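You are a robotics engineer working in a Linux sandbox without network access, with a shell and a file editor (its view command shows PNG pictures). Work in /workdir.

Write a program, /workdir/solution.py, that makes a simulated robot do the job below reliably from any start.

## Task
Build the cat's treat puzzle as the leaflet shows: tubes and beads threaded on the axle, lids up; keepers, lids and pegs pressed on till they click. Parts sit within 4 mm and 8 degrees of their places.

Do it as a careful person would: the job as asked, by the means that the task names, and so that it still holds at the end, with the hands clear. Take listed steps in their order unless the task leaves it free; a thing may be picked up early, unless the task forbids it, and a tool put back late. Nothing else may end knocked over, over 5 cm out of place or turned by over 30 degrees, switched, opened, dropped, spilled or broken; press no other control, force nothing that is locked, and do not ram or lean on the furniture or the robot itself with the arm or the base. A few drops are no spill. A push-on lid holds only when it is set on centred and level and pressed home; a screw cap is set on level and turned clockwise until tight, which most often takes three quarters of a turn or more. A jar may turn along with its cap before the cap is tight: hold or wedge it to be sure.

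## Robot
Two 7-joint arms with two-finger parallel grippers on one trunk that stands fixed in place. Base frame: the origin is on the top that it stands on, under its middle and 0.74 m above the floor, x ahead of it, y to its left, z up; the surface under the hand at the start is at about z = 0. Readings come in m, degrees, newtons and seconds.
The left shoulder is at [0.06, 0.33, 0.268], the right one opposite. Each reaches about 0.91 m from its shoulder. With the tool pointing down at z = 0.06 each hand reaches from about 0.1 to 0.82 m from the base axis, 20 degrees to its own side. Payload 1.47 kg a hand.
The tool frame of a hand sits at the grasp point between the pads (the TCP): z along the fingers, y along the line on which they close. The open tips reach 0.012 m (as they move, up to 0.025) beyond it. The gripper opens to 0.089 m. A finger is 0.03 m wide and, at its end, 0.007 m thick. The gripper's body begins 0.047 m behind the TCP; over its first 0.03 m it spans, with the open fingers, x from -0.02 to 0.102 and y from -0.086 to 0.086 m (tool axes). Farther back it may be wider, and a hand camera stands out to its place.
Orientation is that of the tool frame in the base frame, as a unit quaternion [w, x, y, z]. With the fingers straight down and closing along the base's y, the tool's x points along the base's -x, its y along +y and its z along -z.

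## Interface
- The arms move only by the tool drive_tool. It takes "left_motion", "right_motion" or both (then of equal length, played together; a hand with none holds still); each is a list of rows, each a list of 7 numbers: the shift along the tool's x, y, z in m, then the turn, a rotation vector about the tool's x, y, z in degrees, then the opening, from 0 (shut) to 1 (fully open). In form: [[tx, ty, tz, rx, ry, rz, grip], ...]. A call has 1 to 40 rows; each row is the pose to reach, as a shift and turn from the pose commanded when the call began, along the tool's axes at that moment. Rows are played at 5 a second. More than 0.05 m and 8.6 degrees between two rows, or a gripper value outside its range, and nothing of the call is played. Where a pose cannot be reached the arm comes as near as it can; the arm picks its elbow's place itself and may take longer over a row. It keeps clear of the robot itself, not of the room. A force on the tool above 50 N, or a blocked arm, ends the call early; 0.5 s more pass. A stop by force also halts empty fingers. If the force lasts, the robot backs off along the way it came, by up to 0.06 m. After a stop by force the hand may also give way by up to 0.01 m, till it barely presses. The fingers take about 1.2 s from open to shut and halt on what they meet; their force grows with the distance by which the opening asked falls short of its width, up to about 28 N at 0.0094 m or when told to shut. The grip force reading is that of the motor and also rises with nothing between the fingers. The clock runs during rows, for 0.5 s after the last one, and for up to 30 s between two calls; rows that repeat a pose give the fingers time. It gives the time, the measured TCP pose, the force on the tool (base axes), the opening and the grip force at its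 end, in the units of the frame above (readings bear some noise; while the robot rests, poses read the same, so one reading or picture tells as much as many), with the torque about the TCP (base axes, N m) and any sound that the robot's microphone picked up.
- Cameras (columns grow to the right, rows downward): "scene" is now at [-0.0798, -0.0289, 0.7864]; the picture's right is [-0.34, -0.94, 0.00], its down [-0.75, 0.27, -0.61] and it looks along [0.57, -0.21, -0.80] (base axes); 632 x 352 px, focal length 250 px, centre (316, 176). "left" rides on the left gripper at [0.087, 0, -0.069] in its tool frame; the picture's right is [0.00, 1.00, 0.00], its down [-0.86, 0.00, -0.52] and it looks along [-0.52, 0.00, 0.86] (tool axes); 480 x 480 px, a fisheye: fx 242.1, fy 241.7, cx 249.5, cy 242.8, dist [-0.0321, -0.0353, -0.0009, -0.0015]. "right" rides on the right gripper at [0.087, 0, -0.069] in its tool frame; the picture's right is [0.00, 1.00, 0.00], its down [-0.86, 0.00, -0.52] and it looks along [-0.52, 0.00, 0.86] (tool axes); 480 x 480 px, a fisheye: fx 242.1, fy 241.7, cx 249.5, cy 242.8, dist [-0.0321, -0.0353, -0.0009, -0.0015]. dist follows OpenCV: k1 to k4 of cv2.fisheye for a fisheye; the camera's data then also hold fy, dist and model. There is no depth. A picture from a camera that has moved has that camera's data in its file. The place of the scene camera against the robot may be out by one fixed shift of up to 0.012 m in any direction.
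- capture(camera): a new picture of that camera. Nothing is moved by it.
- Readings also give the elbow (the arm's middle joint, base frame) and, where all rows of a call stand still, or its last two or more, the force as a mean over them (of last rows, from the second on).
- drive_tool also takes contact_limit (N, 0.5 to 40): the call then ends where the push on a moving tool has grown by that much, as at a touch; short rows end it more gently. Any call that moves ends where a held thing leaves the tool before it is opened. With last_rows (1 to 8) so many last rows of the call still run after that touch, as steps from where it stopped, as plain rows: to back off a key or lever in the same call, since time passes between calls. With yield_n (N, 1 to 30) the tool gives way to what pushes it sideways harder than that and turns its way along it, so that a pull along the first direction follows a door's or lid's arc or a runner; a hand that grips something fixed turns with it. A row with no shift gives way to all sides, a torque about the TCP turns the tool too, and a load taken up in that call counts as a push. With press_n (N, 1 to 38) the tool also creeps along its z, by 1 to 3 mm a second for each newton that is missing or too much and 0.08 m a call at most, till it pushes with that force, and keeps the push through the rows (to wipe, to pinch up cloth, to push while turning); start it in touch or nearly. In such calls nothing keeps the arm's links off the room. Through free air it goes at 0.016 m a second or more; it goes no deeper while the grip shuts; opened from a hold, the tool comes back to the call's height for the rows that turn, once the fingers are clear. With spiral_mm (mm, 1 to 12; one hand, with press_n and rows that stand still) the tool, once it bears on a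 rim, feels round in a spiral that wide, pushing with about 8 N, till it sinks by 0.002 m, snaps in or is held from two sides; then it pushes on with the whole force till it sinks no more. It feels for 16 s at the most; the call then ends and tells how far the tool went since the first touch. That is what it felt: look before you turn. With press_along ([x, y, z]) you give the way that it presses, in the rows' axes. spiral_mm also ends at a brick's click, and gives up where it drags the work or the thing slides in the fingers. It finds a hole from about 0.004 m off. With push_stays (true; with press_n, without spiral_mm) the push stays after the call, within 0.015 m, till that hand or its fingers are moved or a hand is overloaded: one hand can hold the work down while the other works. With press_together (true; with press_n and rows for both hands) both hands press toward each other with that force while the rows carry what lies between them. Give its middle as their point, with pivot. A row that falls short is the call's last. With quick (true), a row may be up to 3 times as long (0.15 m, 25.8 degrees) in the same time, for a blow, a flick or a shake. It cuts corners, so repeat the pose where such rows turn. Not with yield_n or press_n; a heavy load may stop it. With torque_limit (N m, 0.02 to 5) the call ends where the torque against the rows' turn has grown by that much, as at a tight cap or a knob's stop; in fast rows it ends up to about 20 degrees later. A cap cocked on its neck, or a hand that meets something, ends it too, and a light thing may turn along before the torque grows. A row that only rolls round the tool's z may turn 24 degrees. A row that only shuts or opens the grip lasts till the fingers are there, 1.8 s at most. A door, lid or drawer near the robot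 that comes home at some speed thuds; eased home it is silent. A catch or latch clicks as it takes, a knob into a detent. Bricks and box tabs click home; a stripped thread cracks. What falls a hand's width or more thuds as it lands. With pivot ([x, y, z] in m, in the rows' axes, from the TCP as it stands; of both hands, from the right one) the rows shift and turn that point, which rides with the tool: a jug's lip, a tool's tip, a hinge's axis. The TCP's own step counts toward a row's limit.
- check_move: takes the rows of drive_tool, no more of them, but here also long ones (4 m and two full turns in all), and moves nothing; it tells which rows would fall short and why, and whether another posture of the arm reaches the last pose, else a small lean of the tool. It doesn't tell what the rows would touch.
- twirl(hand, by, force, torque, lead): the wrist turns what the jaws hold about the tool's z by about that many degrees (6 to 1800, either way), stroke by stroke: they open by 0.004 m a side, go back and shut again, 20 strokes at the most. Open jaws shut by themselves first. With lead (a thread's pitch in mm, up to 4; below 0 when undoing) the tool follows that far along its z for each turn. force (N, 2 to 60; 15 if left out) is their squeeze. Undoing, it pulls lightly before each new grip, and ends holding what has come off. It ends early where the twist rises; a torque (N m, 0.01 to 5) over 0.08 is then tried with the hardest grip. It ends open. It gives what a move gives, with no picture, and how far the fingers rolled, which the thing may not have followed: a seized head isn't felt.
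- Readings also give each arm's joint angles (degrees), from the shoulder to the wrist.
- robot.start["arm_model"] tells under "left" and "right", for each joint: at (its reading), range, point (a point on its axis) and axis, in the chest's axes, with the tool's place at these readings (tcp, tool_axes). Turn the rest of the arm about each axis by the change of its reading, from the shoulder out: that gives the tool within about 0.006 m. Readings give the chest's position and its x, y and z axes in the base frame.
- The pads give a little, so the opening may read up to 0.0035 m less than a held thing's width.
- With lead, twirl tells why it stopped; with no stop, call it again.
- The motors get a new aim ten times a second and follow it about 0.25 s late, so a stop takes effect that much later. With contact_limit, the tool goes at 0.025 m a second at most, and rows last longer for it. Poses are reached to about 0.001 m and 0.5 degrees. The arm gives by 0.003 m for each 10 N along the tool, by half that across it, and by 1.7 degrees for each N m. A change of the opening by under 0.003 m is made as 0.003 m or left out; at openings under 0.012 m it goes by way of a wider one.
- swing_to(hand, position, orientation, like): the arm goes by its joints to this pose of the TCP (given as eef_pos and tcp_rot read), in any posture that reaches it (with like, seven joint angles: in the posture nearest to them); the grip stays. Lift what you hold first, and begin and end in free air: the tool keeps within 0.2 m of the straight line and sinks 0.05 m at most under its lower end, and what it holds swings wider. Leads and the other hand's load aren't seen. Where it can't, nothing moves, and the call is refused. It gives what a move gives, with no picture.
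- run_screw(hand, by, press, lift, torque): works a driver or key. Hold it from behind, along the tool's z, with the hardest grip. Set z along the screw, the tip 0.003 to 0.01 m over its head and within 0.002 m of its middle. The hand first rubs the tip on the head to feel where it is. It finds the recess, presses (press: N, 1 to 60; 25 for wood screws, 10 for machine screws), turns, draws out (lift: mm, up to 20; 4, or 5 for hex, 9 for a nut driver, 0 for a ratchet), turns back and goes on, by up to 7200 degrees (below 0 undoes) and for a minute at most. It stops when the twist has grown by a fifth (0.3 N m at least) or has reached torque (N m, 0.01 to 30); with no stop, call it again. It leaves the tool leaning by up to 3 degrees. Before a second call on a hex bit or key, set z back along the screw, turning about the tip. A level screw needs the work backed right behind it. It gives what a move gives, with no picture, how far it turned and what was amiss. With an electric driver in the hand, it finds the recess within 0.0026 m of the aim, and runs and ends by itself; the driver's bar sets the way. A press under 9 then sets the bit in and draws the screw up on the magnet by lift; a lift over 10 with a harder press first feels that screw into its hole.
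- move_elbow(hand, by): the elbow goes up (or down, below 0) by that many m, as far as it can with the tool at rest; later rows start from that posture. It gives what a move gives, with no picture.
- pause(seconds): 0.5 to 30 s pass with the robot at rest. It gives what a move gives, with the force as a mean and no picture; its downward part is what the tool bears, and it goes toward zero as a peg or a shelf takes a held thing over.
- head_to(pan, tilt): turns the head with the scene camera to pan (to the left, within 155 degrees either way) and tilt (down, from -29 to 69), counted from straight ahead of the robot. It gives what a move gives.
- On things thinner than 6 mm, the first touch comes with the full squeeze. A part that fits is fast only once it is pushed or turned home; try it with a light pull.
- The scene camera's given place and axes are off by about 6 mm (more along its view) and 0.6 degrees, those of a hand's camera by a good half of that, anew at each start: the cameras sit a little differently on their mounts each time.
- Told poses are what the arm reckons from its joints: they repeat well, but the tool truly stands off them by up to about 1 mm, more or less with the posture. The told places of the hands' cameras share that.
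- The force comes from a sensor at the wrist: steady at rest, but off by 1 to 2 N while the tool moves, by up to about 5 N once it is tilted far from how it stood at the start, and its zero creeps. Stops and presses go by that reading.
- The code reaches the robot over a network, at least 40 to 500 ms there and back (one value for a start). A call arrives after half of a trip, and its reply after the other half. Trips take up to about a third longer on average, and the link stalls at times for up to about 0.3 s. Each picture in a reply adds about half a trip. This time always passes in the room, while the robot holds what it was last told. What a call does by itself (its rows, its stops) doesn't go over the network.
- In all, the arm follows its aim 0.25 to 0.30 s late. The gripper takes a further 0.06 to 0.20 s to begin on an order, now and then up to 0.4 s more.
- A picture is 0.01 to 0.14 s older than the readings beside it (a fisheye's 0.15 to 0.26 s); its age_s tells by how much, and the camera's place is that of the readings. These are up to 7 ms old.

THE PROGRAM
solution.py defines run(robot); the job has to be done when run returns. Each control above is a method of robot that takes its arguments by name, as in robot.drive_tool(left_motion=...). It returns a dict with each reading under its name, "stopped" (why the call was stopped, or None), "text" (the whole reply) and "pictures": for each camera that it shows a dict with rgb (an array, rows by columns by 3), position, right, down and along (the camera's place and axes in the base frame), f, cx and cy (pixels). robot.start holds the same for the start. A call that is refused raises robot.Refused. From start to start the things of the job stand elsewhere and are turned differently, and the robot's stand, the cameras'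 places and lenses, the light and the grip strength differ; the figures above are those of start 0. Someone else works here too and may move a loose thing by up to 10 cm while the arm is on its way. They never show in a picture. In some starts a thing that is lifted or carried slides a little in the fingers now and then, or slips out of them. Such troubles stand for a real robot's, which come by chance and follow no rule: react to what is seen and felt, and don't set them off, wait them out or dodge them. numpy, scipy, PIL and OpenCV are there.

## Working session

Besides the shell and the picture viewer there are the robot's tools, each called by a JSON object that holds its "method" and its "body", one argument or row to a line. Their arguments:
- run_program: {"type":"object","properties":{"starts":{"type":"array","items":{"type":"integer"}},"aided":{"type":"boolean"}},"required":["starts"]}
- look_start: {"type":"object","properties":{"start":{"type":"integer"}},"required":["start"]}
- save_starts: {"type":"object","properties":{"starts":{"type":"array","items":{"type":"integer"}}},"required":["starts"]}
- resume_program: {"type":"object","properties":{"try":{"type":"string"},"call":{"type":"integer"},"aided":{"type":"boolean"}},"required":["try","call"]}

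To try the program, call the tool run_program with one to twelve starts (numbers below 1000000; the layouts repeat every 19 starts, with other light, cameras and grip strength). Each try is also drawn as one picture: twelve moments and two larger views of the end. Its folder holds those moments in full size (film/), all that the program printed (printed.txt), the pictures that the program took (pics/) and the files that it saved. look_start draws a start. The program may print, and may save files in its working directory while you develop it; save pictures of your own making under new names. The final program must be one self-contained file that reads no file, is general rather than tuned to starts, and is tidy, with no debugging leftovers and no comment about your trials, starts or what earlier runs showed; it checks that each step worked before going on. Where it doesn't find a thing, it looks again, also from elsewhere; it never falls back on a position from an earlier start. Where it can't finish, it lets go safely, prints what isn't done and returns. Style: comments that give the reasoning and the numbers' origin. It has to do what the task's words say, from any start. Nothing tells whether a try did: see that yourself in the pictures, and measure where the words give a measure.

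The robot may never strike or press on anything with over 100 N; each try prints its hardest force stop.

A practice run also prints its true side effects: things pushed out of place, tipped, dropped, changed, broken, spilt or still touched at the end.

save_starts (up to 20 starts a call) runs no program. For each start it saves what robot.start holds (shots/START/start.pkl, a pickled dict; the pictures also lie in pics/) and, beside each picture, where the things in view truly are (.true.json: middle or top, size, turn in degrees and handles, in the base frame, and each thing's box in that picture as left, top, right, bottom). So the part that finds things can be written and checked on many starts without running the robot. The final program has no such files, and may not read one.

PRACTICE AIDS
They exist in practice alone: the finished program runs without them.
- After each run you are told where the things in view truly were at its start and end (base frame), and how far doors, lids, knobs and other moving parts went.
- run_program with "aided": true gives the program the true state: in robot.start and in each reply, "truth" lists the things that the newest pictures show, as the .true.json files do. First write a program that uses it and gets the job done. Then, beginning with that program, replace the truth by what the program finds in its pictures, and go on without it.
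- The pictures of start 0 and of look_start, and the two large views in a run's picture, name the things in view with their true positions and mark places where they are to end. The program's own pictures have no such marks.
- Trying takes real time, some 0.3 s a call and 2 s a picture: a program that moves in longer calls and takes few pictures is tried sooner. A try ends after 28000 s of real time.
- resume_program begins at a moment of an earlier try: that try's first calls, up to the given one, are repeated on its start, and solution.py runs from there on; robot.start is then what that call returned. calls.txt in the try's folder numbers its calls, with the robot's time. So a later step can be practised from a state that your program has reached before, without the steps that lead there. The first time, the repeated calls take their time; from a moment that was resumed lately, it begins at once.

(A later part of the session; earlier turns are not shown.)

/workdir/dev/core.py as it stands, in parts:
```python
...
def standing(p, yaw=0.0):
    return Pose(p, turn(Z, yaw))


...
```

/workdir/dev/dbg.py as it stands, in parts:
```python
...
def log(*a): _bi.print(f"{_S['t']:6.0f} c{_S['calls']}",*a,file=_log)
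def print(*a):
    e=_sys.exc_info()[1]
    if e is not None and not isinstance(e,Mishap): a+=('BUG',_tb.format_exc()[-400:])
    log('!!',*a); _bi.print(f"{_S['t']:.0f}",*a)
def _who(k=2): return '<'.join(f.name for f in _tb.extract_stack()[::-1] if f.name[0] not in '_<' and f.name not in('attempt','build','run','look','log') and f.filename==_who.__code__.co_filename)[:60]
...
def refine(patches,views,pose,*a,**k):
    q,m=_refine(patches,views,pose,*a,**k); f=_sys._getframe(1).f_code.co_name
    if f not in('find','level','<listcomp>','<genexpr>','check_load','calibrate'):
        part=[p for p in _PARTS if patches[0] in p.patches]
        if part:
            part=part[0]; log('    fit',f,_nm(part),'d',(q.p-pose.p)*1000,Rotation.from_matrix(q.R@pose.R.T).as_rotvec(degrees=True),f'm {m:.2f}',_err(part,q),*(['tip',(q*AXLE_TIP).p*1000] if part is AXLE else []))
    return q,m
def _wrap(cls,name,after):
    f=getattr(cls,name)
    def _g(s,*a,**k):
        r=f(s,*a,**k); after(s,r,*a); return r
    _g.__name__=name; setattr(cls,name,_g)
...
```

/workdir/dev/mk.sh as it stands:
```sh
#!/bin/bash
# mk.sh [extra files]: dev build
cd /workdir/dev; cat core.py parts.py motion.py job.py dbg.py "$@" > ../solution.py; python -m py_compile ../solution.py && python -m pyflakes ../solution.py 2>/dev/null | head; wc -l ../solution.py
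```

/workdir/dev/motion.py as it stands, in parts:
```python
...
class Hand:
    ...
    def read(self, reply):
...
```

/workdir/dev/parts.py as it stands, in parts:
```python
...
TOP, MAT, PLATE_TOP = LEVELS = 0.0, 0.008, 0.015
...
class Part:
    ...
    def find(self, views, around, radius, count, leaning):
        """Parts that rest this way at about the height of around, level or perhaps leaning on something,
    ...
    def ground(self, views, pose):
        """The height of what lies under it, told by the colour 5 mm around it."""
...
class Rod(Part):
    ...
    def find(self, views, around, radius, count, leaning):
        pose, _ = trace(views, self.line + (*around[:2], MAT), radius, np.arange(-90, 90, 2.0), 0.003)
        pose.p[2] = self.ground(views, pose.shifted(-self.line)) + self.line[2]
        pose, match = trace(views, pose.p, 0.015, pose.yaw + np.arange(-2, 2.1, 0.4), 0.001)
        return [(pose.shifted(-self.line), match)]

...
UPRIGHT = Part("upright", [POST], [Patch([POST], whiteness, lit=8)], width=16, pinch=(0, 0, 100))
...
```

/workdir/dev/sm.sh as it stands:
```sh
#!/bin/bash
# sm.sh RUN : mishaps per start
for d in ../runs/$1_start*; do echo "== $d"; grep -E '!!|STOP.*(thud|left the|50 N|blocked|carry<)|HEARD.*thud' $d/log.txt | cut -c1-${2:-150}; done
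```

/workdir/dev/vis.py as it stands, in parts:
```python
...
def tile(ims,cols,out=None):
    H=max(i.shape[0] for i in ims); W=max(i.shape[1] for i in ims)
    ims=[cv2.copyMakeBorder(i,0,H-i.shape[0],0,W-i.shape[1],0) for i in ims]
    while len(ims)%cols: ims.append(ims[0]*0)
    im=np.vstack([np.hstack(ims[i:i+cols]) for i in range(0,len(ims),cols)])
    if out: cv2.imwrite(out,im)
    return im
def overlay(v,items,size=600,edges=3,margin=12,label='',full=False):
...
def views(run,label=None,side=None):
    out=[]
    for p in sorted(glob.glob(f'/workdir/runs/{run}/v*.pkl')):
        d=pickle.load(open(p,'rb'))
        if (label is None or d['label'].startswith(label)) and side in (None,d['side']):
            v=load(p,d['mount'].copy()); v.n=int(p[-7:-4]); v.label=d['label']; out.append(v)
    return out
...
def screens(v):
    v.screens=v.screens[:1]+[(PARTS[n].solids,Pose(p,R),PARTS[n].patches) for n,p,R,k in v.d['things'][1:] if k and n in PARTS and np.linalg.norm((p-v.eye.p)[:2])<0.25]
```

```bash
cd /workdir/dev; cat lg; cat dbg.py; ls ../runs/056_start60 | head -50; ls ../runs/056_start62 | head -30
```

```text
#!/usr/bin/env python3
# lg RUN c1 c2 [regex] [maxlines] [width]
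import sys,re
a=sys.argv; run,c1,c2=a[1],int(a[2]),int(a[3]); rx=re.compile(a[4] if len(a)>4 else '.'); mx=int(a[5]) if len(a)>5 else 40; w=int(a[6]) if len(a)>6 else 130
n=0
for l in open(f'/workdir/runs/{run}/log.txt'):
    m=re.match(r'\s*\d+ c(\d+) (.*)',l)
    if m and c1<=int(m[1])<=c2 and rx.search(m[2]):
        n+=1
        if n<=mx: print(('c'+m[1]+' '+re.sub(r'\s+',' ',m[2]).replace('[ ','[').replace('the force on the tool changed by as','touch').replace('stopped in row','row').strip())[:w])
if n>mx: print('...',n-mx,'more')


import pickle, sys as _sys, traceback as _tb, base64 as _b64, builtins as _bi
np.set_printoptions(precision=1,suppress=True,linewidth=250)
_log=open('log.txt','w',buffering=1); _S={'calls':0,'pics':0,'t':0,'truth':None,'att':0,'job':None}; _known={}
def log(*a): _bi.print(f"{_S['t']:6.0f} c{_S['calls']}",*a,file=_log)
def print(*a):
    e=_sys.exc_info()[1]
    if e is not None and not isinstance(e,Mishap): a+=('BUG',_tb.format_exc()[-400:])
    log('!!',*a); _bi.print(f"{_S['t']:.0f}",*a)
def _who(k=2): return '<'.join(f.name for f in _tb.extract_stack()[::-1] if f.name[0] not in '_<' and f.name not in('attempt','build','run','look','log') and f.filename==_who.__code__.co_filename)[:60]
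def _watch(truth):
    if truth: _S['truth']=truth
    for t in truth or []:
        c=np.r_[t['centre'],t.get('tilt',0)/1000]; K=_known.setdefault(t['name'],[])
        if not any(np.linalg.norm(c-k)<0.0025 for k in K):
            if _S['pics']>14: log(f"      truth {t['name']} {t['centre']} yaw {t['yaw']} tilt {t.get('tilt')}")
            K.append(c)
class _Robot:
    def __init__(s,r): s.r=r; s.start=dict(r.start); s.Refused=r.Refused
    def __getattr__(s,n):
        def _call(**k):
            rep=getattr(s.r,n)(**k); _S['calls']+=1; _S['t']=rep.get('time',_S['t'])
            if n in('move_elbow','swing_to'): log('  ',n,k.get('hand'),k.get('by'),np.round(rep[k['hand']+'_joint angles']))
            if rep.get('stopped') or rep.get('heard'): log('   STOP' if rep.get('stopped') else '   HEARD',(rep.get('stopped') or '')[:70],rep.get('heard'),_who(),*([np.round(rep['right_joint angles']),np.round(rep['left_joint angles'])] if 'blocked' in (rep.get('stopped') or '') else []))
            return rep
        return _call
def _picture(h):
    r=h.robot.capture(camera=h.side); pic=r['pictures'][h.side]; _S['pics']+=1; j=_S['job']; label=_who()
    pickle.dump({'pic':pic,'truth':r.get('truth'),'side':h.side,'mount':h.mount.copy(),'balance':h.balance,'label':label,'state':{'p':h.pose.p,'R':h.pose.R,'w':h.width},
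       'things':[(_nm(t.part),t.pose.p,t.pose.R,t.known) for t in [j.base]+j.kit]},open(f"v{_S['pics']:03d}.pkl",'wb'))
    log(f"  pic {_S['pics']} {h.side[0]} {label}"); _watch(r.get('truth'))
    v=View(pic,h.pose,h.mount,h.balance); v.screens.append((hand_shape(h.width),h.pose,[OPEN_FINGERS])); return v
Hand.picture=_picture
_KEY={'threaded axle':'green treat tube','upright':'upright','keeper':'axle keeper','lid':'tube lid','peg':'maze peg','bead':'spacer bead','cup':'paw cup','axle':'axle','base':'cat puzzle base','green tube':'green treat tube','orange tube':'orange treat tube','purple tube':'purple treat tube'}
def _err(part,pose):
    T=[t for t in _S['truth'] or [] if t['name']==_KEY[part.name]]
    if not T: return ''
    c=pose*(part.line if part.kind is AXLE else (0,0,part.height/2)); t=min(T,key=lambda t:np.linalg.norm(t['centre']-c))
    return (f"true z {t['foot_top_z']} " if part is AXLE else '')+(f"tilt {t.get('tilt')} " if t.get('tilt',0)>3 else '')+'vs truth '+str(np.r_[(c-t['centre'])*1000,wrap(pose.yaw-t['yaw']+(90 if part is UPRIGHT else 0),180) if part.period else 0])
_PARTS=[p for k in[BASE,UPRIGHT,KEEPER,LID,PEG,BEAD,CUP,ORANGE,GREEN,PURPLE,AXLE,TRAIN] for p in k.attitudes[:3]+([UPENDED[k]] if k is KEEPER else k.attitudes[3:])]+[UPENDED[UPRIGHT]]
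def _nm(p): return p.name+('' if p is p.kind else '#'+str(p.kind.attitudes.index(p) if p in p.kind.attitudes else 9 if p in UPENDED.values() else 'M'))
_refine=refine
def refine(patches,views,pose,*a,**k):
    q,m=_refine(patches,views,pose,*a,**k); f=_sys._getframe(1).f_code.co_name
    if f not in('find','level','<listcomp>','<genexpr>','check_load','calibrate'):
        part=[p for p in _PARTS if patches[0] in p.patches]
        if part:
            part=part[0]; log('    fit',f,_nm(part),'d',(q.p-pose.p)*1000,Rotation.from_matrix(q.R@pose.R.T).as_rotvec(degrees=True),f'm {m:.2f}',_err(part,q),*(['tip',(q*AXLE_TIP).p*1000] if part is AXLE else []))
    return q,m
def _wrap(cls,name,after):
    f=getattr(cls,name)
    def _g(s,*a,**k):
        r=f(s,*a,**k); after(s,r,*a); return r
    _g.__name__=name; setattr(cls,name,_g)
_wrap(Rod,'check',lambda s,r,*a:log('    rod',f'm {r[1]:.2f}',_err(AXLE,r[0])))
_wrap(Hand,'steer',lambda s,r,*a:log('     steer',s.pose.p*1000,'lag',(s.aim.p-s.pose.p)*1000,'F',s.force,'M',np.array(s.reply[s.side+'_moment'])*10,*(['FL',np.array(s.reply['left_wrist_force'])] if _S['job'].left.load else [])))
_wrap(Hand,'touch',lambda s,r,*a:log(f'    touch {_who()[:22]} short {r*1000:.1f}',s.pose.p*1000,'F',s.force))
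_wrap(Hand,'grip',lambda s,r,*a:log(f'    grip {a[0]:.3f} w {s.width}','F',s.force,'J',np.round(s.reply[s.side+'_joint angles']).astype(int)))
_wrap(Job,'calibrate',lambda s,r,h:log(' CAL',h.side,h.mount*1000,_err(BASE,s.base.pose)))
_wrap(Job,'lay_out_bench',lambda s,r:log(' BENCH',s.bench.p*1000,s.easel))
_wrap(Job,'pocket_side',lambda s,r,t:log(' pocket',r,t.pose.yaw))
def _load(s,h,v):
    before=h.load.pose; _check_load(s,h,v); q,m=_refine(h.load.part.patches,[v],h.load.pose,(0.5,1.5,4,0,1,0),standing(h.pose.p,heading(h.pose)))
    log('    load',_nm(h.load.part),'slid',(h.load.pose.p-before.p)*1000,'refit',(q.p-h.load.pose.p)*1000,f'm {m:.2f}',_err(h.load.part,h.load.pose))
_check_load=Job.check_load; Job.check_load=_load
def _found(s,r,views,around,radius,count,strayed):
    r=sorted(r,key=lambda f:-f[1]); (_S['att']>4 or not r or r[0][1]<0.8) and log('    find',_nm(s),*[f'{m:.2f} t{p.tilt:.0f} z{p.p[2]*1000:.0f} {_err(s,p).replace('vs truth ','') or p.p*1000}' for p,m in r[:3] if m>0.4])
_wrap(Part,'find',_found); _wrap(Rod,'find',_found)
def _state(j):
    P=lambda p:p and (p.p.tolist(),p.R.tolist())
    return {'att':_S['att'],'balance':[h.balance.tolist() for h in(j.left,j.right)],'things':[(P(t.pose),t.known,P(t.seat),P(t.home),P(t.taken_from),_PARTS.index(t.part if t.part in _PARTS else t.part.kind)) for t in [j.base]+j.kit],'spots':[p.tolist() for p in j.spots],'threaded':[j.kit.index(t) for t in j.threaded],'places':[float(j.tube_places.get(p,0)) for p in TUBES],'bench':P(j.bench),'easel':[float(e) for e in j.easel],
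      'hands':[(h.mount.tolist(),h.load and j.kit.index(h.load),P(h.in_hand),float(h.opening),h.load is not None) for h in(j.left,j.right)],'start':{k:j.left.robot.start[k] for k in('arm_model','chest position')}}
def _restore(j,d):
    P=lambda p:p and Pose(*p)
    for t,(p,k,s,h,f,i) in zip([j.base]+j.kit,d['things']): t.pose,t.known,t.seat,t.home,t.taken_from,t.part=P(p),k,P(s),P(h),P(f),_PARTS[i]
    j.spots=[np.array(p) for p in d['spots']]
    j.threaded=[j.kit[i] for i in d['threaded']]; j.tube_places=dict(zip(TUBES,d.get('places',[]))); j.bench=P(d['bench']); j.easel=d['easel'] if type(d['easel']) is list else (0.342,d['easel'])
    for h,(m,l,ih,o,has) in zip((j.left,j.right),d['hands']): h.mount[:]=m; h.load=j.kit[l] if has else None; h.in_hand=P(ih); h.opening=o; h.held_width=h.width
    j.left.balance,j.right.balance=np.array(d.get('balance',np.ones((2,3))))
_attempt=Job.attempt
def _att(j,step,*a):
    _S['att']+=1
    if RESUME and _S['att']<RESUME['att']: return True
    if RESUME and _S['att']==RESUME['att']: _restore(j,RESUME)
    if _S['att']==HOOK_AT: hook(j)
    if _S['att']==STOP_AT: return False
    log('STEP',_S['att'],step.__name__,*[getattr(x,'name',getattr(x,'side','')) for x in a]); pickle.dump(_state(j),open(f"ck{_S['att']:02d}_c{_S['calls']}.pkl",'wb'))
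    return _attempt(j,step,*a)
Job.attempt=_att
_init=Job.__init__; _swing=Hand.swing
def _jinit(j,robot): _S['job']=j; _init(j,robot)
Job.__init__=_jinit
_run=run
def run(robot):
    r=_Robot(robot)
    if RESUME: r.start.update(RESUME['start'],pictures={k:{'rgb':np.ones((480,480,3))} for k in('left','right')}); _S['pics']=300
    try: _run(r)
    except Exception: print(_tb.format_exc()[-900:])
    print('end',_S['calls'],'calls',_S['pics'],'pics')
_pick=Job.pick
def _lpick(j,hand,thing,holds):
    room,hold,op=j.grasp(hand,thing,holds); q=thing.pose*hold
    log('   pick',hand.side,_nm(thing.part),f'w {thing.part.width*1000:.0f} room {room*1000:.1f} heading {heading(q):.0f} lean {180-q.tilt:.0f} tips z {(q*fingertips(thing.part.width))[:,2].min()*1000:.1f} snags {len(thing.snags)}',(q.p-thing.pose.p)*1000)
    return _pick(j,hand,thing,holds)
Job.pick=_lpick
RESUME=None; HOOK_AT=STOP_AT=0
_wrap(Job,'identify',lambda s,r,t,*a:_S['att']>4 and log('   identified',t.known and _nm(t.part),t.pose.p*1000,round(t.pose.yaw),'tilt',round(t.pose.tilt)))
_wrap(Job,'free_spot',lambda s,r,h,*a:log('   spot',h.side,_nm(h.load.part),r.p*1000,round(r.yaw),'heading',round(heading(s.holding(h,r))),'for',*[u.side for u,_ in a]))

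_wrap(Hand,'follow',lambda s,r,st,*a:r or log('    SHORT',_who(),(st[-1].p-s.pose.p)*1000,Rotation.from_matrix(st[-1].R@s.pose.R.T).as_rotvec(degrees=True),np.round(s.reply[s.side+'_joint angles']),s.reply['text'][:0]))
calls.txt
ck01_c0.pkl
ck02_c1.pkl
ck03_c2.pkl
ck04_c46.pkl
ck05_c78.pkl
ck06_c81.pkl
ck07_c105.pkl
ck08_c611.pkl
ck09_c687.pkl
ck10_c726.pkl
ck11_c779.pkl
ck12_c816.pkl
ck13_c817.pkl
ck14_c865.pkl
ck15_c884.pkl
ck16_c886.pkl
ck17_c1966.pkl
film
film.png
log.txt
pics
printed.txt
solution.py
v001.pkl
v002.pkl
v003.pkl
v004.pkl
v005.pkl
v006.pkl
v007.pkl
v008.pkl
v009.pkl
v010.pkl
v011.pkl
v012.pkl
v013.pkl
v014.pkl
v015.pkl
v016.pkl
v017.pkl
v018.pkl
v019.pkl
v020.pkl
v021.pkl
v022.pkl
v023.pkl
v024.pkl
v025.pkl
v026.pkl
calls.txt
ck01_c0.pkl
ck02_c1.pkl
ck03_c2.pkl
ck04_c40.pkl
ck05_c73.pkl
ck06_c76.pkl
ck07_c100.pkl
ck08_c122.pkl
ck09_c197.pkl
ck10_c234.pkl
ck11_c287.pkl
ck12_c324.pkl
ck13_c325.pkl
ck14_c373.pkl
ck15_c487.pkl
film
film.png
log.txt
pics
printed.txt
solution.py
v001.pkl
v002.pkl
v003.pkl
v004.pkl
v005.pkl
v006.pkl
v007.pkl
v008.pkl
```

```bash
cd /workdir/dev; ./sm.sh 056_start60 | head -40; ./sm.sh 056_start62 | head -20; ./sm.sh 056_start66 | head
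```

```text
== ../runs/056_start60_start*
== ../runs/056_start62_start*
== ../runs/056_start66_start*grep: ../runs/056_start60_start*/log.txt: No such file or directory
grep: ../runs/056_start62_start*/log.txt: No such file or directory
grep: ../runs/056_start66_start*/log.txt: No such file or directory
```

```bash
cd /workdir/dev; ./lg 056_start60 81 140 . 60 150; echo; ./lg 056_start60 141 611 '!!|pocket|pick|truth up|identified up|spot|grip|STEP' 70 150
```

```text
c81 pic 21 l overlook<lay_out_bench
c81 BENCH [340. 190. 0.] (np.float64(0.345), np.float64(-0.011000000000000013))
c81 STEP 6 fit_upright
c86 pic 22 r pocket_side<fit_upright
c86 fit check upright d [-0.5 0.7 0. ] [0. 0. 0.] m 0.89 vs truth [0. 1.3 0. 0.2]
c86 pocket -1 0.17301024949810337
c86 pick right upright w 16 room 34.4 heading 0 lean 0 tips z 83.0 snags 0 [0. 0. 100.]
c89 pic 23 r pick<take_by<fit_upright
c89 fit check upright d [0.5 -0.9 0. ] [0. 0. 0.1] m 0.96 vs truth [0.5 0.4 0. 0.3]
c91 touch close_on<pick<take_by< short -0.3 [525.4 -634.6 107.7] F [0. 0.3 -0.2]
c92 grip 0.000 w 0.0161 F [0.1 0.1 -0.3] J [4 32 -44 105 26 54 -51]
c95 pic 24 r fit_upright
c95 truth upright [0.525, -0.635, 0.102] yaw -89.0 tilt 0
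c95 load upright slid [0. 0. -1.] refit [-0.4 0.3 0.4] m 1.00 vs truth [0.1 0.4 -0.8 -0.2]
c99 pic 25 r carry_over<lower<fit_upright
c99 truth upright [0.476, -0.131, 0.136] yaw -89.0 tilt 1
c99 load upright slid [0. 0. 0.] refit [0.8 0.3 -0.2] m 0.99 vs truth [-0.1 0.5 -1.3 0.4]
c99 fit check_base base d [1.2 0.3 0. ] [0. 0. 0.3] m 1.00 vs truth [0.6 0.1 -0.5 -0.1]
c101 STOP row 21 (right hand): touch mu None drive<touch<lower<fit_upright
c101 touch lower<fit_upright short 5.0 [477.2 -129.6 114.8] F [-0.3 -0.3 0.2]
c102 grip 0.030 w 0.0299 F [0.1 -0.1 -0.1] J [61 9 -36 128 8 45 18]
c105 pic 26 r confirm<fit_upright
c105 truth upright [0.477, -0.13, 0.079] yaw -88.0 tilt 0
c105 fit check_base base d [0.1 -0. 0. ] [0. 0. 0.] m 1.00 vs truth [0.8 -1. -0.5 -0.1]
c105 fit check upright d [0.7 0.8 -0. ] [0. 0. -0.2] m 0.89 vs truth [0.6 0.6 0. -0.3]
c105 STEP 7 fit_upright
c107 move_elbow right 0.09385819919257077 [-1. -14. -46. 142. 26. 29. -69.]
c109 pic 27 r pocket_side<fit_upright
c109 fit check upright d [-0.8 0.6 0. ] [0. 0. -0.1] m 0.94 vs truth [-0.2 1.1 0. 0.2]
c109 pocket 1 0.1925107700902857
c109 pick right upright w 16 room 59.4 heading 0 lean 0 tips z 83.0 snags 0 [0. 0. 100.]
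c112 pic 28 r pick<take_by<fit_upright
c112 fit check upright d [0.9 -0.2 0. ] [0. 0. -0.2] m 0.99 vs truth [0.7 1. 0. 0. ]
c114 touch close_on<pick<take_by< short -0.0 [445.6 -633.6 108. ] F [-0.1 0. -0.1]
c115 grip 0.000 w 0.0161 F [0. 0. -0.1] J [-5 16 -35 122 12 46 -47]
c118 pic 29 r fit_upright
c118 truth upright [0.444, -0.635, 0.102] yaw 90.0 tilt 0
c118 load upright slid [0. 0. -1.] refit [0.9 0.2 -0.2] m 0.96 vs truth [1.1 0.9 -0.8 0.2]
c119 STOP row 14 (right hand): the held thing left the tool; the comm None drive<follow<carry<travel<carry_over<lower<fit_upright
c119 !! fit_upright: the upright slipped out of the fingers
c123 pic 30 r overlook<sweep<track_down<find_again<stand_up<fit_upright
c123 truth upright [0.582, -0.415, 0.008] yaw 0.0 tilt 90
c126 pic 31 r overlook<sweep<track_down<find_again<stand_up<fit_upright
c126 find upright 0.56 t23 z18 [-128.7 -182. -2.5 19.4] 0.42 t0 z8 tilt 90 [-156. -33.8 64. -81.7]
c126 find upright#1 0.60 t53 z7 tilt 90 [0.1 1.5 10.7 0.6] 0.50 t0 z0 tilt 90 [-250.9 45.9 12. 89.8]
c126 find upright#2 0.81 t0 z0 tilt 90 [0.1 0.8 0. 0.7] 0.45 t0 z0 tilt 90 [-262.9 45.8 0. 89.8]
c126 identified upright#2 [582.1 -414.2 0. ] -179 tilt 0
c130 pic 32 r overlook<examine<track_down<find_again<stand_up<fit_upright
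c134 pic 33 r overlook<examine<track_down<find_again<stand_up<fit_upright
c134 find upright
c134 find upright#1 0.47 t23 z13 tilt 90 [-3.4 6.4 23.2 0.8] 0.47 t23 z13 tilt 90 [-3.4 6.4 23.2 0.8]
c134 find upright#2 0.63 t10 z4 tilt 90 [-0.4 1.1 3.4 0.9] 0.63 t10 z4 tilt 90 [-0.4 1.1 3.4 0.9]
c134 identified False [582.1 -414.2 0. ] -179 tilt 0
c137 pic 34 r overlook<sweep<track_down<find_again<stand_up<fit_upright
c140 pic 35 r overlook<sweep<track_down<find_again<stand_up<fit_upright
c140 find upright 0.53 t15 z50 [-153.5 -173.1 32.5 73. ] 0.52 t11 z18 tilt 90 [-49. 11.9 72.6 -0.2]
c140 find upright#1 0.62 t0 z8 tilt 90 [-247.2 48.1 20. 89.7] 0.42 t39 z35 [-164.9 -130.7 -28.5 -27. ]
c140 find upright#2 0.90 t8 z8 tilt 90 [0. 1.3 8.2 -0. ] 0.56 t0 z15 [-199.9 -122.3 -56. -17.4] 0.54 t0 z8 tilt 90 [-259.3 46.6 8. 89.7]
c140 identified upright#2 [581.2 -414.4 8.3] 180 tilt 8

c154 identified upright#2 [582.3 -416.2 5.5] 0 tilt 8
c168 identified upright#2 [582.6 -415.9 8.2] 2 tilt 10
c182 identified upright#2 [580.6 -410.1 9.1] 2 tilt 15
c196 identified upright#1 [581.2 -394.9 9.8] 180 tilt 63
c242 identified upright#2 [581.5 -414.1 0. ] 0 tilt 0
c250 !! fit_upright: not found: upright
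c257 identified upright#2 [582.2 -414.1 0. ] -179 tilt 0
c272 identified upright#2 [581.4 -414.5 7.9] 0 tilt 7
c286 identified upright#2 [583.3 -416.9 6.9] 180 tilt 9
c300 identified upright#2 [582.5 -415.9 8.3] -178 tilt 9
c315 identified upright#2 [580.9 -416. 11. ] 1 tilt 27
c329 identified upright#1 [581.2 -394.3 9.7] 0 tilt 63
c373 identified upright#2 [581.7 -414.1 0. ] 1 tilt 0
c381 !! fit_upright: not found: upright
c388 identified upright#2 [582.2 -414.1 0. ] -179 tilt 0
c403 identified upright#2 [581.2 -414.6 8.5] 0 tilt 8
c417 identified upright#2 [583.4 -416.8 6.4] 180 tilt 9
c431 identified upright#2 [582.5 -415.4 8.5] 2 tilt 9
c445 identified upright#2 [581. -416.2 10.3] -179 tilt 27
c459 identified upright#1 [581.2 -394.3 9.8] 180 tilt 63
c504 identified upright#2 [581.7 -414.1 0. ] 1 tilt 0
c512 !! fit_upright: not found: upright
c519 identified upright#2 [581.8 -413.9 1.7] 1 tilt 1
c527 identified upright#2 [581.6 -413.7 0.4] 1 tilt 1
c527 pick right upright#M w 40 room 2.0 heading 1 lean 20 tips z 9.5 snags 726 [62.2 0.7 37. ]
c531 pic 148 r pick<clear_out<take_by<stand_up<fit_upright
c533 touch close_on<pick<clear_ou short -0.2 [643.8 -413.7 36.9] F [0.1 -0.3 -0.8]
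c534 grip 0.000 w 0.04 F [0. -0.3 -0.5] J [9 57 -28 67 19 81 -18]
c534 spot right upright#M [350.4 130.9 0. ] 100 heading 100 for
c539 grip 0.058 w 0.0581 F [0. -0.1 -0.9] J [68 50 -3 74 -9 73 -31]
c547 truth upright [0.351, 0.129, 0.008] yaw 99.0 tilt 90
c551 identified upright#2 [350.8 129.1 0. ] 100 tilt 0
c551 !! fit_upright: the upright had to be moved first
c552 pick left upright#2 w 40 room 40.9 heading 100 lean 30 tips z 1.5 snags 0 [-6. 35.5 29.7]
c557 pic 151 l pick<take_by<stand_up<fit_upright
c559 touch close_on<pick<take_by< short -0.2 [344.3 163. 29.5] F [0.3 0.2 0.4]
c560 grip 0.000 w 0.04 F [-0.1 0.4 0.7] J [52 -2 -28 160 83 24 45]
c560 spot left upright [350.4 130.9 0. ] 20 heading -70 for
c566 grip 0.058 w 0.0583 F [0.2 0.6 0. ] J [51 -19 -45 170 99 39 -156]
c571 truth upright [0.35, 0.132, 0.064] yaw -70.0 tilt 0
c575 identified upright [349.7 131.5 -0. ] -160 tilt 0
c580 pic 154 r pocket_side<fit_upright
c580 pocket -1 20.309938498061385
c580 pick left upright w 16 room 51.0 heading 20 lean 0 tips z 75.0 snags 0 [0. 0. 100.]
c585 pic 155 l pick<take_by<fit_upright
c587 touch close_on<pick<take_by< short 0.1 [349.8 132.5 100.1] F [0.6 0.2 0. ]
c588 grip 0.000 w 0.0161 F [0.5 0.3 0.1] J [-16 -16 52 151 19 41 40]
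c588 spot left upright [350.4 130.9 0. ] 20 heading 20 for right
c591 grip 0.034 w 0.0341 F [0.4 -0.5 0.2] J [-16 -15 52 151 19 40 40]
c592 pick right upright w 16 room 51.0 heading 20 lean 0 tips z 75.0 snags 0 [0. 0. 100.]
c596 pic 156 r pick<take_by<fit_upright
c598 touch close_on<pick<take_by< short 0.3 [352.1 131.7 100.3] F [-0.1 -0.1 -1. ]
c599 grip 0.000 w 0.0161 F [0. -0.2 -0.7] J [58 23 0 109 0 48 37]
c602 truth upright [0.351, 0.13, 0.094] yaw -69.0 tilt 0
c605 truth upright [0.482, -0.362, 0.136] yaw -89.0 tilt 0
c608 grip 0.030 w 0.0299 F [-0.1 0.1 -0.7] J [25 1 -29 136 1 43 -6]
c611 truth upright [0.483, -0.36, 0.079] yaw -89.0 tilt 0
c611 STEP 8 thread_tube purple tube
c611 pick left purple tube w 40 room 19.0 heading 87 lean 0 tips z 44.1 snags 0 [0. 0. 60.]
```

```bash
cd /workdir/dev; ./lg 056_start62 76 420 'fit sight|STEP|!!|rod|truth axle' 60 170; echo; ./lg 056_start62 370 420 . 60 150
```

```text
c76 STEP 6 fit_upright
c100 STEP 7 fit_upright
c122 STEP 8 thread_tube purple tube
c140 rod m 0.99 true z [0.018, 0.028] vs truth [-0.2 0.4 0. 0.4]
c152 truth axle [0.312, 0.305, 0.066] yaw -80.0 tilt 0
c156 fit sight_axle axle d [-0.3 0.6 0.7] [-0.3 -0.1 -0. ] m 1.00 true z [0.061, 0.071] vs truth [-0.4 0.6 0.3 -0.1] tip [331.8 189.9 67.1]
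c165 fit sight_axle axle d [-0.4 -0. -1.2] [0.6 0.1 -0.2] m 1.00 true z [0.061, 0.072] vs truth [-0.5 1.3 0.1 -0.2] tip [332.5 189.5 66.5]
c197 STEP 9 thread_bead
c205 fit sight_axle axle d [0.1 0.1 -0.5] [0.3 0. 0.1] m 1.00 true z [0.06, 0.071] vs truth [-0.4 1.3 0.5 -0.2] tip [332.7 189.6 65.4]
c234 STEP 10 thread_tube green tube
c255 fit sight_axle axle d [0. 0.1 -0.7] [0.3 0.1 -0. ] m 0.98 true z [0.059, 0.071] vs truth [-0.4 1.3 -0.2 -0.2] tip [332.7 189.5 64. ]
c287 STEP 11 thread_bead
c295 fit sight_axle axle d [-0.1 -0.2 -0.4] [0.2 0. -0.1] m 1.00 true z [0.058, 0.071] vs truth [-0.4 1.1 -0.6 -0.2] tip [332.5 189.3 63.3]
c310 truth axle [0.313, 0.304, 0.064] yaw -80.0 tilt 1
c324 STEP 12 advance_axle
c325 STEP 13 thread_tube orange tube
c331 truth axle [0.318, 0.272, 0.064] yaw -80.0 tilt 1
c346 fit sight_axle axle d [0.3 0.3 -0.3] [0.2 0. 0.2] m 0.98 true z [0.057, 0.071] vs truth [-0.1 0.7 0.1 -0.1] tip [338.1 157. 62.5]
c373 STEP 14 centre_axle
c388 truth axle [0.321, 0.257, 0.063] yaw -80.0 tilt 2
c392 fit sight_axle axle d [-0.3 -0. 0.7] [-0.3 -0. -0.1] m 0.82 true z [0.058, 0.068] vs truth [-0.8 1. 1.4 -0.2] tip [340.3 142.2 63.1]
c392 !! centre_axle: the axle doesn't stand out evenly
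c404 !! centre_axle: the axle slipped out of the fingers
c407 !! centre_axle: the left arm was stopped on its way
c414 truth axle [0.322, 0.25, 0.063] yaw -81.0 tilt 3

c370 steer [333.9 186.1 60.3] lag [-1.2 1.4 0.4] F [0.3 -3.1 1.2] M [-0.5 0.1 0.2] FL [-0.9 3.4 -1.2]
c371 steer [334.2 186.1 60.3] lag [-0.3 0. 0. ] F [-0.4 -2.2 1.1] M [-0.6 0. 0. ] FL [-0.8 3. -1.2]
c372 grip 0.052 w 0.0517 F [0. 0.7 -0.2] J [34 30 26 116 3 22 -47]
c373 STEP 14 centre_axle
c373 pick right orange tube w 40 room 12.9 heading 100 lean 20 tips z 32.4 snags 0 [0. 0. 60.]
c375 pic 56 r pick<centre_axle
c375 truth orange treat tube [0.334, 0.185, 0.044] yaw 100.0 tilt 0
c375 truth spacer bead [0.327, 0.221, 0.063] yaw -165.0 tilt 90
c375 fit check orange tube d [-0.2 -1.1 0. ] [0. 0. 0.] m 0.96 vs truth [0.1 -0. 0. -0.1]
c377 touch close_on<pick<centre_a short -0.2 [334. 185.2 59.8] F [0.4 1. 0. ]
c378 grip 0.000 w 0.04 F [0.4 0.2 -0.3] J [34 30 26 116 3 22 -47]
c379 grip 0.020 w 0.0196 F [-0.4 0.3 0. ] J [-10 -20 -26 165 25 49 -133]
c381 grip 0.000 w 0.0101 F [-0.4 0.2 0.2] J [-11 -19 -28 163 24 50 -134]
c383 grip 0.052 w 0.0517 F [0.4 0.8 -0.1] J [34 30 26 116 3 22 -47]
c388 pic 57 r sight_axle<centre_axle
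c388 truth axle [0.321, 0.257, 0.063] yaw -80.0 tilt 2
c388 truth orange treat tube [0.334, 0.179, 0.044] yaw 100.0 tilt 0
c392 pic 58 r sight_axle<centre_axle
c392 fit sight_axle axle d [-0.3 -0. 0.7] [-0.3 -0. -0.1] m 0.82 true z [0.058, 0.068] vs truth [-0.8 1. 1.4 -0.2] tip [340.3 142.2 63.1]
c392 !! centre_axle: the axle doesn't stand out evenly
c393 pick right orange tube w 40 room 16.6 heading 100 lean 20 tips z 32.4 snags 0 [0. 0. 60.]
c397 pic 59 r pick<centre_axle
c397 fit check orange tube d [0.2 -0.1 0. ] [0. 0. 0.] m 0.92 vs truth [-0. 0.1 0. -0.3]
c399 touch close_on<pick<centre_a short 0.2 [332.9 179.1 60.2] F [0.7 0.9 -0.1]
c400 grip 0.000 w 0.04 F [0.7 1. 0.1] J [33 29 27 118 4 21 -47]
c401 grip 0.020 w 0.02 F [-0.5 0.4 0. ] J [-10 -20 -26 165 25 49 -133]
c403 grip 0.000 w 0.0 F [0.1 0.8 3.4] J [-10 -20 -27 164 25 50 -133]
c404 !! centre_axle: the axle slipped out of the fingers
c405 grip 0.052 w 0.0517 F [0.7 1.1 0. ] J [33 29 27 118 4 21 -47]
c407 STOP row 3 (left hand): the held thing left the tool; the comman None drive<follow<put_back
c407 !! centre_axle: the left arm was stopped on its way
c409 pick right orange tube w 40 room 17.2 heading 100 lean 20 tips z 32.4 snags 0 [0. 0. 60.]
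c414 pic 60 r pick<centre_axle
c414 truth axle [0.322, 0.25, 0.063] yaw -81.0 tilt 3
c414 truth green treat tube [0.321, 0.253, 0.044] yaw 99.0 tilt 0
c414 truth purple treat tube [0.309, 0.327, 0.044] yaw 99.0 tilt 0
c414 truth spacer bead [0.327, 0.215, 0.062] yaw 10.0 tilt 90
c414 truth spacer bead [0.315, 0.29, 0.062] yaw 9.0 tilt 90
c414 fit check orange tube d [-0.4 -0.5 0. ] [0. 0. 0.] m 0.88 vs truth [0.6 0.6 0. 0.7]
c416 touch close_on<pick<centre_a short 0.5 [333.7 179.3 60.5] F [0.4 0.8 -0.2]
c417 grip 0.000 w 0.04 F [0.6 0.7 -0.2] J [33 29 27 118 3 21 -47]
c418 grip 0.020 w 0.02 F [0. 0.2 0. ] J [-29 -14 1 120 0 74 -28]
c420 grip 0.000 w 0.0 F [0.1 0. 0.1] J [-29 -14 1 120 0 74 -28]
```

```bash
cd /workdir/runs; grep -l "stand out evenly" */log.txt; cd ../dev; ./lg 056_start66 370 440 'centre|sight|truth|grip|!!' 30 160; sed -n '376,384p' ../runs/056_start62/calls.txt | cut -c1-420
```

```text
056_start62/log.txt
056_start66/log.txt
c377 grip 0.052 w 0.0515 F [0.1 -0.2 -1.3] J [40 29 21 116 10 22 -52]
c378 STEP 14 centre_axle
c380 pic 56 r pick<centre_axle
c380 truth orange treat tube [0.333, 0.183, 0.044] yaw 100.0 tilt 0
c380 truth spacer bead [0.326, 0.22, 0.063] yaw -169.0 tilt 90
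c380 fit check orange tube d [0.2 -0.7 0. ] [0. 0. 0.] m 0.97 vs truth [0. 0.5 0. 0.3]
c382 touch close_on<pick<centre_a short -0.2 [333.5 183.9 59.8] F [0.2 -0.1 -0.9]
c383 grip 0.000 w 0.0399 F [0.5 -0.3 -1.1] J [38 29 22 117 9 22 -52]
c384 grip 0.020 w 0.0195 F [1.2 0.4 -3.3] J [-8 -21 -28 166 25 49 -133]
c386 grip 0.000 w 0.0099 F [1.3 0.2 -3.2] J [-10 -20 -30 164 24 50 -135]
c388 grip 0.052 w 0.0515 F [0.4 -0.4 -1.5] J [38 29 22 117 9 22 -52]
c393 pic 57 r sight_axle<centre_axle
c393 truth axle [0.32, 0.257, 0.063] yaw -80.0 tilt 2
c397 pic 58 r sight_axle<centre_axle
c397 fit sight_axle axle d [-0. 0.1 -0.3] [0.1 0. -0. ] m 1.00 true z [0.058, 0.068] vs truth [-1. 0.4 0.5 0.2] tip [339.9 141.7 62.2]
c397 !! centre_axle: the axle doesn't stand out evenly
c402 pic 59 r pick<centre_axle
c402 fit check orange tube d [0. 0.3 0. ] [0. 0. 0.] m 0.97 vs truth [0.4 -0.2 0. 0.5]
c404 touch close_on<pick<centre_a short 0.3 [333.2 181.5 60.3] F [0. -0.4 -1.2]
c405 grip 0.000 w 0.0399 F [-0.1 -0.6 -0.8] J [42 28 18 117 13 23 -55]
c406 grip 0.020 w 0.0201 F [1.4 0.2 -3.3] J [-8 -21 -28 166 25 49 -133]
c408 grip 0.000 w 0.0099 F [1.4 0.4 -3.3] J [-8 -21 -29 165 25 49 -133]
c410 grip 0.052 w 0.0515 F [0. -0.5 -1.2] J [42 28 18 117 13 23 -55]
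c415 pic 60 r sight_axle<centre_axle
c419 pic 61 r sight_axle<centre_axle
c419 fit sight_axle axle d [0.1 -0.1 -0. ] [0. 0. 0.] m 0.92 true z [0.058, 0.068] vs truth [-0.3 0. 0.3 0.3] tip [340.6 139.4 62. ]
c420 grip 0.030 w 0.03 F [1.3 0.1 -3.1] J [-8 -21 -28 166 25 49 -133]
c427 fit check threaded axle d [0. 1.7 0. ] [0. 0. -0.1] m 0.84 vs truth [-0.3 -0.1 0. 0.2]
c430 grip 0.000 w 0.0399 F [0.1 -0.1 -0.3] J [59 44 10 81 -8 55 -29]
c433 truth axle [0.489, -0.196, 0.223] yaw -110.0 tilt 4
... 16 more
376 902.4 s drive_tool
377 906.7 s drive_tool
378 908.7 s drive_tool
379 910.5 s drive_tool
380 912.6 s drive_tool
381 914.6 s drive_tool
382 917.0 s drive_tool
383 918.9 s drive_tool
384 921.1 s drive_tool
```

```bash
cd /workdir/dev; cat t51.py; python t51.py 056_start60 32 33 31 34
```

```text
exec(open('vis.py').read())
import sys
run=sys.argv[1]; ns=[int(a) for a in sys.argv[2:]]
V={v.n:v for v in views(run)}
ims=[]
for n in ns:
    im=V[n].rgb.astype(np.uint8)[:,:,::-1].copy(); cv2.putText(im,f'{n} {V[n].label[:30]}',(5,18),0,0.5,(0,255,255),2); ims.append(im)
tile(ims,min(len(ims),3 if len(ims) in(5,6) else 4),'/workdir/v/a.png')
```

View /workdir/v/a.png

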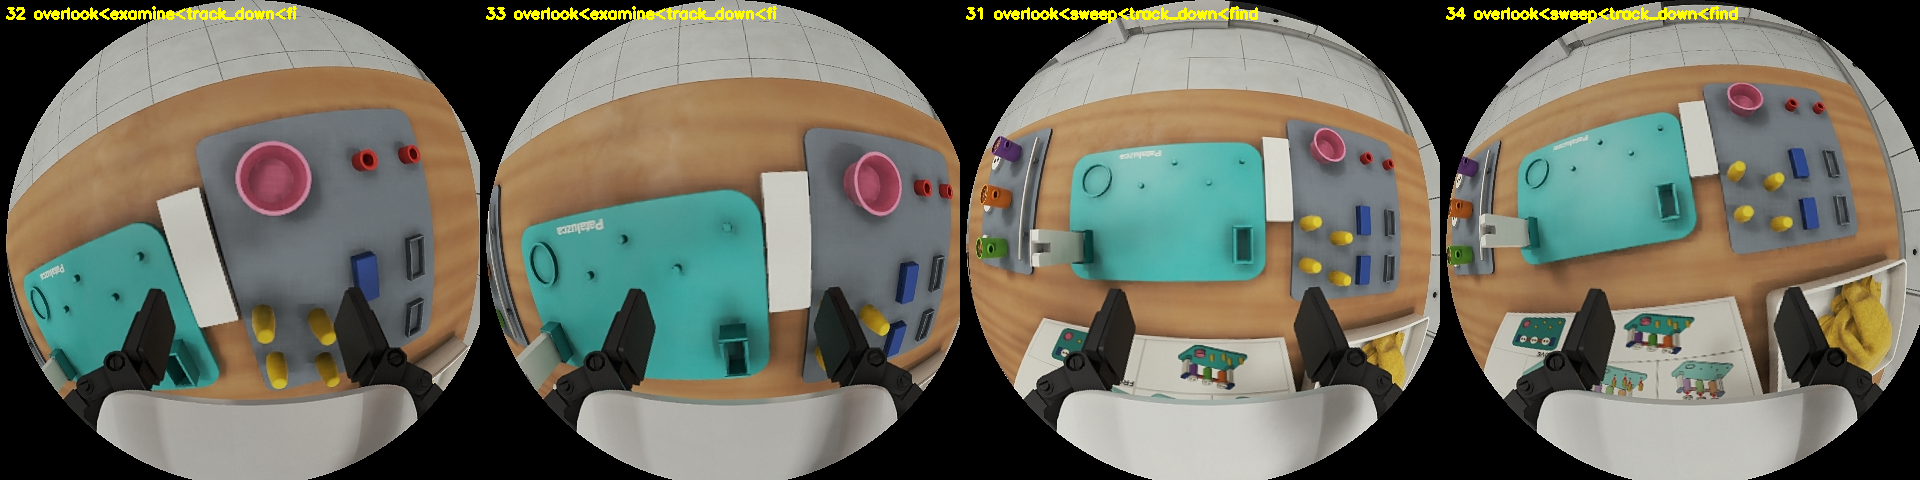

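```bash
cd /workdir/dev; cat vis.py; cat t45.py | head -40
```

```text
import pickle,time,glob,json
exec(open('/workdir/dev/core.py').read()); exec(open('/workdir/dev/parts.py').read()); exec(open('/workdir/dev/motion.py').read())
np.set_printoptions(precision=4,suppress=True,linewidth=170)
def load(p,cal=None):
    d=pickle.load(open(p,'rb')); v=View(d['pic'],Pose(d['state']['p'],d['state']['R']),np.zeros(6) if cal is None else cal,d.get('balance',np.ones(3))); v.state=d.get('state'); v.truth=d.get('truth'); v.d=d
    if v.state: v.hand=Pose(v.state['p'],v.state['R']); v.screens=[(hand_shape(v.state["w"]),v.hand,[OPEN_FINGERS])]
    return v
def plane(s,o,ex,ey,w,h,res):
    a,b=np.meshgrid(np.arange(-w/2,w/2,res),np.arange(-h/2,h/2,res))
    uv=s.project(np.array(o)+a[...,None]*np.array(ex)+b[...,None]*np.array(ey)).astype(np.float32)
    return cv2.remap(s.rgb,uv[...,0],uv[...,1],cv2.INTER_CUBIC).clip(0,255).astype(np.uint8)
def grid(im,w,h,res,step=0.005):
    im=im[:,:,::-1].copy(); o=im.copy()
    for k in range(-int(w/2/step),int(w/2/step)+1):
        x=int(round((k*step+w/2)/res)); cv2.line(o,(x,0),(x,im.shape[0]),(255,255,0) if k else (0,0,255),1)
        if k%2==0:
            for q in(im,o): cv2.putText(q,str(int(round(k*step*1000))),(x+2,12),0,0.4,(0,0,255),1)
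    for k in range(-int(h/2/step),int(h/2/step)+1):
        y=int(round((k*step+h/2)/res)); cv2.line(o,(0,y),(im.shape[1],y),(255,255,0) if k else (0,0,255),1)
        if k%2==0:
            for q in(im,o): cv2.putText(q,str(int(round(k*step*1000))),(2,y-2),0,0.4,(0,0,255),1)
    return cv2.addWeighted(im,0.7,o,0.3,0)
def tile(ims,cols,out=None):
    H=max(i.shape[0] for i in ims); W=max(i.shape[1] for i in ims)
    ims=[cv2.copyMakeBorder(i,0,H-i.shape[0],0,W-i.shape[1],0) for i in ims]
    while len(ims)%cols: ims.append(ims[0]*0)
    im=np.vstack([np.hstack(ims[i:i+cols]) for i in range(0,len(ims),cols)])
    if out: cv2.imwrite(out,im)
    return im
def overlay(v,items,size=600,edges=3,margin=12,label='',full=False):
    px=np.vstack([p.outline(v,q)[1] for p,q in items]+[np.zeros((0,2))])
    if len(px)==0 or full: px=np.array([[0,0],[479,479]]); margin=0
    lo,hi=px.min(0)-margin,px.max(0)+margin; c=(lo+hi)/2; s=size/max(hi-lo)
    M=np.array([[s,0,size/2-s*c[0]],[0,s,size/2-s*c[1]]])
    im=cv2.warpAffine(v.rgb,M,(size,size),flags=cv2.INTER_CUBIC).clip(0,255).astype(np.uint8)[:,:,::-1].copy()
    T=lambda u:tuple(np.round((u*s+M[:,2])*8).astype(int))
    for p,q in items:
        for u in p.outline(v,q)[1]: cv2.circle(im,T(u),10,(255,0,255),-1,cv2.LINE_AA,3)
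        if edges:
            for u in p.edges(v,q,edges)[1]: cv2.circle(im,T(u),8,(0,255,0),-1,cv2.LINE_AA,3)
    cv2.putText(im,label,(5,18),0,0.5,(0,255,255),2)
    return im
def views(run,label=None,side=None):
    out=[]
    for p in sorted(glob.glob(f'/workdir/runs/{run}/v*.pkl')):
        d=pickle.load(open(p,'rb'))
        if (label is None or d['label'].startswith(label)) and side in (None,d['side']):
            v=load(p,d['mount'].copy()); v.n=int(p[-7:-4]); v.label=d['label']; out.append(v)
    return out
def true(v,name): return [standing([*t['centre'][:2],t['foot_top_z'][0]],t['yaw']) for t in v.truth if name in t['name']]

def tp(t):
    n=t['name']
    if n=='axle': return standing(t['centre']-AXLE.line,wrap(t['yaw'],180))
    return standing([*t['centre'][:2],t['foot_top_z'][0]],t['yaw']-(90 if n=='upright' else 0))
KEY={'upright':'upright','keeper':'axle keeper','lid':'tube lid','peg':'maze peg','bead':'spacer bead','cup':'paw cup','axle':'axle','base':'cat puzzle base','green tube':'green treat tube','orange tube':'orange treat tube','purple tube':'purple treat tube'}
def err(truth,part,pose):
    T=[tp(t) for t in truth if t['name']==KEY[part.name]]
    if not T: return None
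    t=min(T,key=lambda t:np.linalg.norm(t.p-pose.p))
    return np.r_[(pose.p-t.p)*1000,wrap(pose.yaw-t.yaw,180) if part.period else 0].round(1)
def recal(run,side='right'):
    V=views(run,None,side); C=[v for v in V if v.label=='calibrate'][-5:]
    base=Pose(*C[-1].d['things'][0][1:3]); mount=np.zeros(6)
    for v in V: v.mount=mount
    def arrange(u):
        mount[:]=u[:6]*np.repeat([0.004,0.007],3)
        pose=base.nudged(np.r_[u[6:9]*(0.01,0.01,0.001),0,0,u[9]*0.05])
        return [(BASE.patches[0],v,pose) for v in C]+[(OPEN_FINGERS,v,v.hand) for v in C]
    arrange(fit(arrange,10,(14,8,4,2))[0]); return V
PARTS={p.name+('#%d'%i if i else ''):p for k in [BASE,UPRIGHT,KEEPER,LID,PEG,BEAD,CUP,ORANGE,GREEN,PURPLE,AXLE,TRAIN] for i,p in enumerate(k.attitudes)}; PARTS['upright#9']=UPENDED[UPRIGHT]; PARTS['keeper#9']=PARTS['keeper#3']=UPENDED[KEEPER]
def things(v,name): return [Pose(p,R) for n,p,R,k in v.d['things'] if n==name]
def screens(v):
    v.screens=v.screens[:1]+[(PARTS[n].solids,Pose(p,R),PARTS[n].patches) for n,p,R,k in v.d['things'][1:] if k and n in PARTS and np.linalg.norm((p-v.eye.p)[:2])<0.25]
exec(open('vis.py').read())
import sys
ims=[]
for a in sys.argv[1:]:
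    run,n,name=a.split(':'); part=[p for k,p in PARTS.items() if k.startswith(name)][0]
    if '_' not in run: run='018_start'+run
    v=[v for v in views(run) if v.n==int(n)][0]; screens(v)
    T=[tp(t) for t in v.truth if t['name']==KEY[part.name]]
    q=min(T,key=lambda q:np.linalg.norm((q.p-v.eye.p)[:2]))
    q,m=part.check(v,q)
    ims.append(overlay(v,[(p,q) for p in part.patches],size=440,label=f'{run[-2:]} {v.n} {v.label[:10]} {m:.2f}'))
tile(ims,4,'/workdir/v/a.png')
```

```bash
cd /workdir/dev; cat > t60.py <<'E'
exec(open('vis.py').read())
V={v.n:v for v in views('056_start60')}
part=UPRIGHT.attitudes[2]; vs=[V[32],V[33]]
for v in vs: screens(v); v.screens=[s for s in v.screens if np.linalg.norm(s[1].p[:2]-(0.582,-0.414))>0.01]
pose=standing((0.582,-0.415,0),0)
print('ground',part.ground(vs,pose))
q,m=refine(part.patches,vs,pose,(3,3,0,0,0,20),reaches=(4,2)); print(q.p,m)
for p,mm in part.find(vs,np.array([0.582,-0.415,MAT]),0.03,4,True): print(p.p,p.tilt,mm)
tile([overlay(v,[(part.patches[0],q)],size=600) for v in vs],2,'/workdir/v/a.png')
E
python t60.py
```

```text
ground 0.008
[ 0.5817 -0.4138  0.    ] 0.5887850467289719
[ 0.5816 -0.4152  0.0035] 9.494129585981257 0.6267080745341616
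[ 0.5816 -0.4152  0.0035] 9.533002263414076 0.6267080745341616
```

View /workdir/v/a.png

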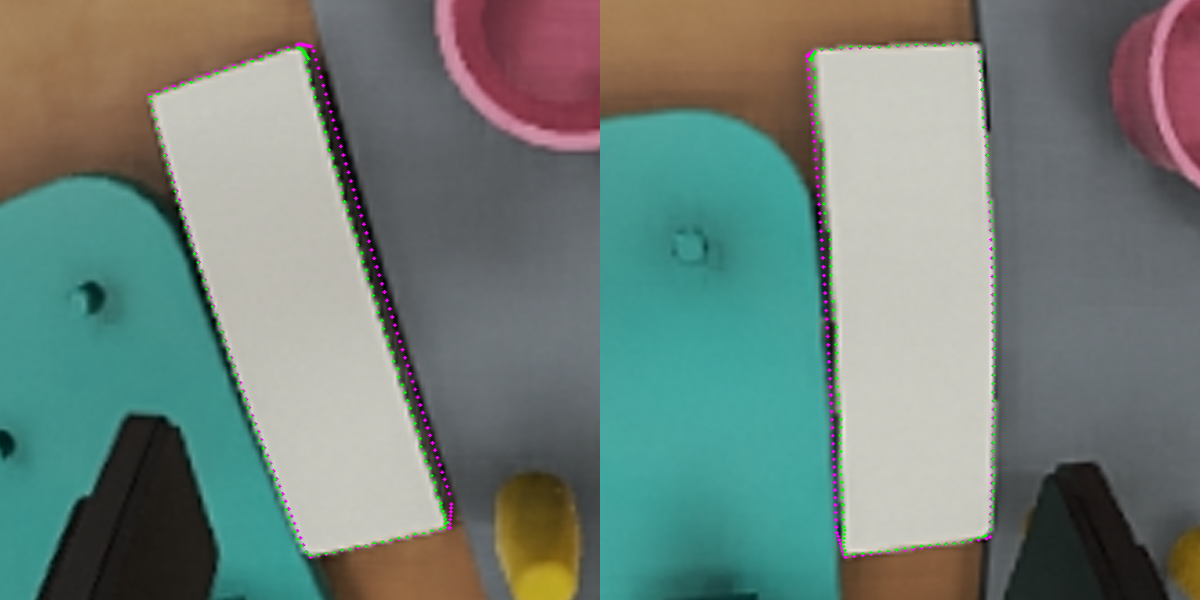

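```bash
cd /workdir/dev; cat rs.sh; cat > fl.py <<'E'
_wrap(Hand,'drive',lambda s,r,*a:log('     drive',s.side[0],_who()[:24],'L',np.array(r['left_eef_pos'])*1000,np.array(r['left_wrist_force']),'R',np.array(r['right_eef_pos'])*1000,np.array(r['right_wrist_force'])))
E
./rs.sh 056_start62 14 "$(cat fl.py)
STOP_AT=15"
```

```text
#!/bin/bash
# rs.sh RUN STEP [more extra lines]
cd /workdir/dev; f=$(ls ../runs/$1/ck$2_c*.pkl); python - "$f" > extra.py <<'P'
import pickle,sys,json
d=pickle.load(open(sys.argv[1],'rb'))
print('RESUME=',repr(json.loads(json.dumps(d,default=lambda o:o.tolist()))))
P
[ -n "$3" ] && echo "$3" >> extra.py; ./mk.sh extra.py; echo $f
2065 ../solution.py
../runs/056_start62/ck14_c373.pkl
```

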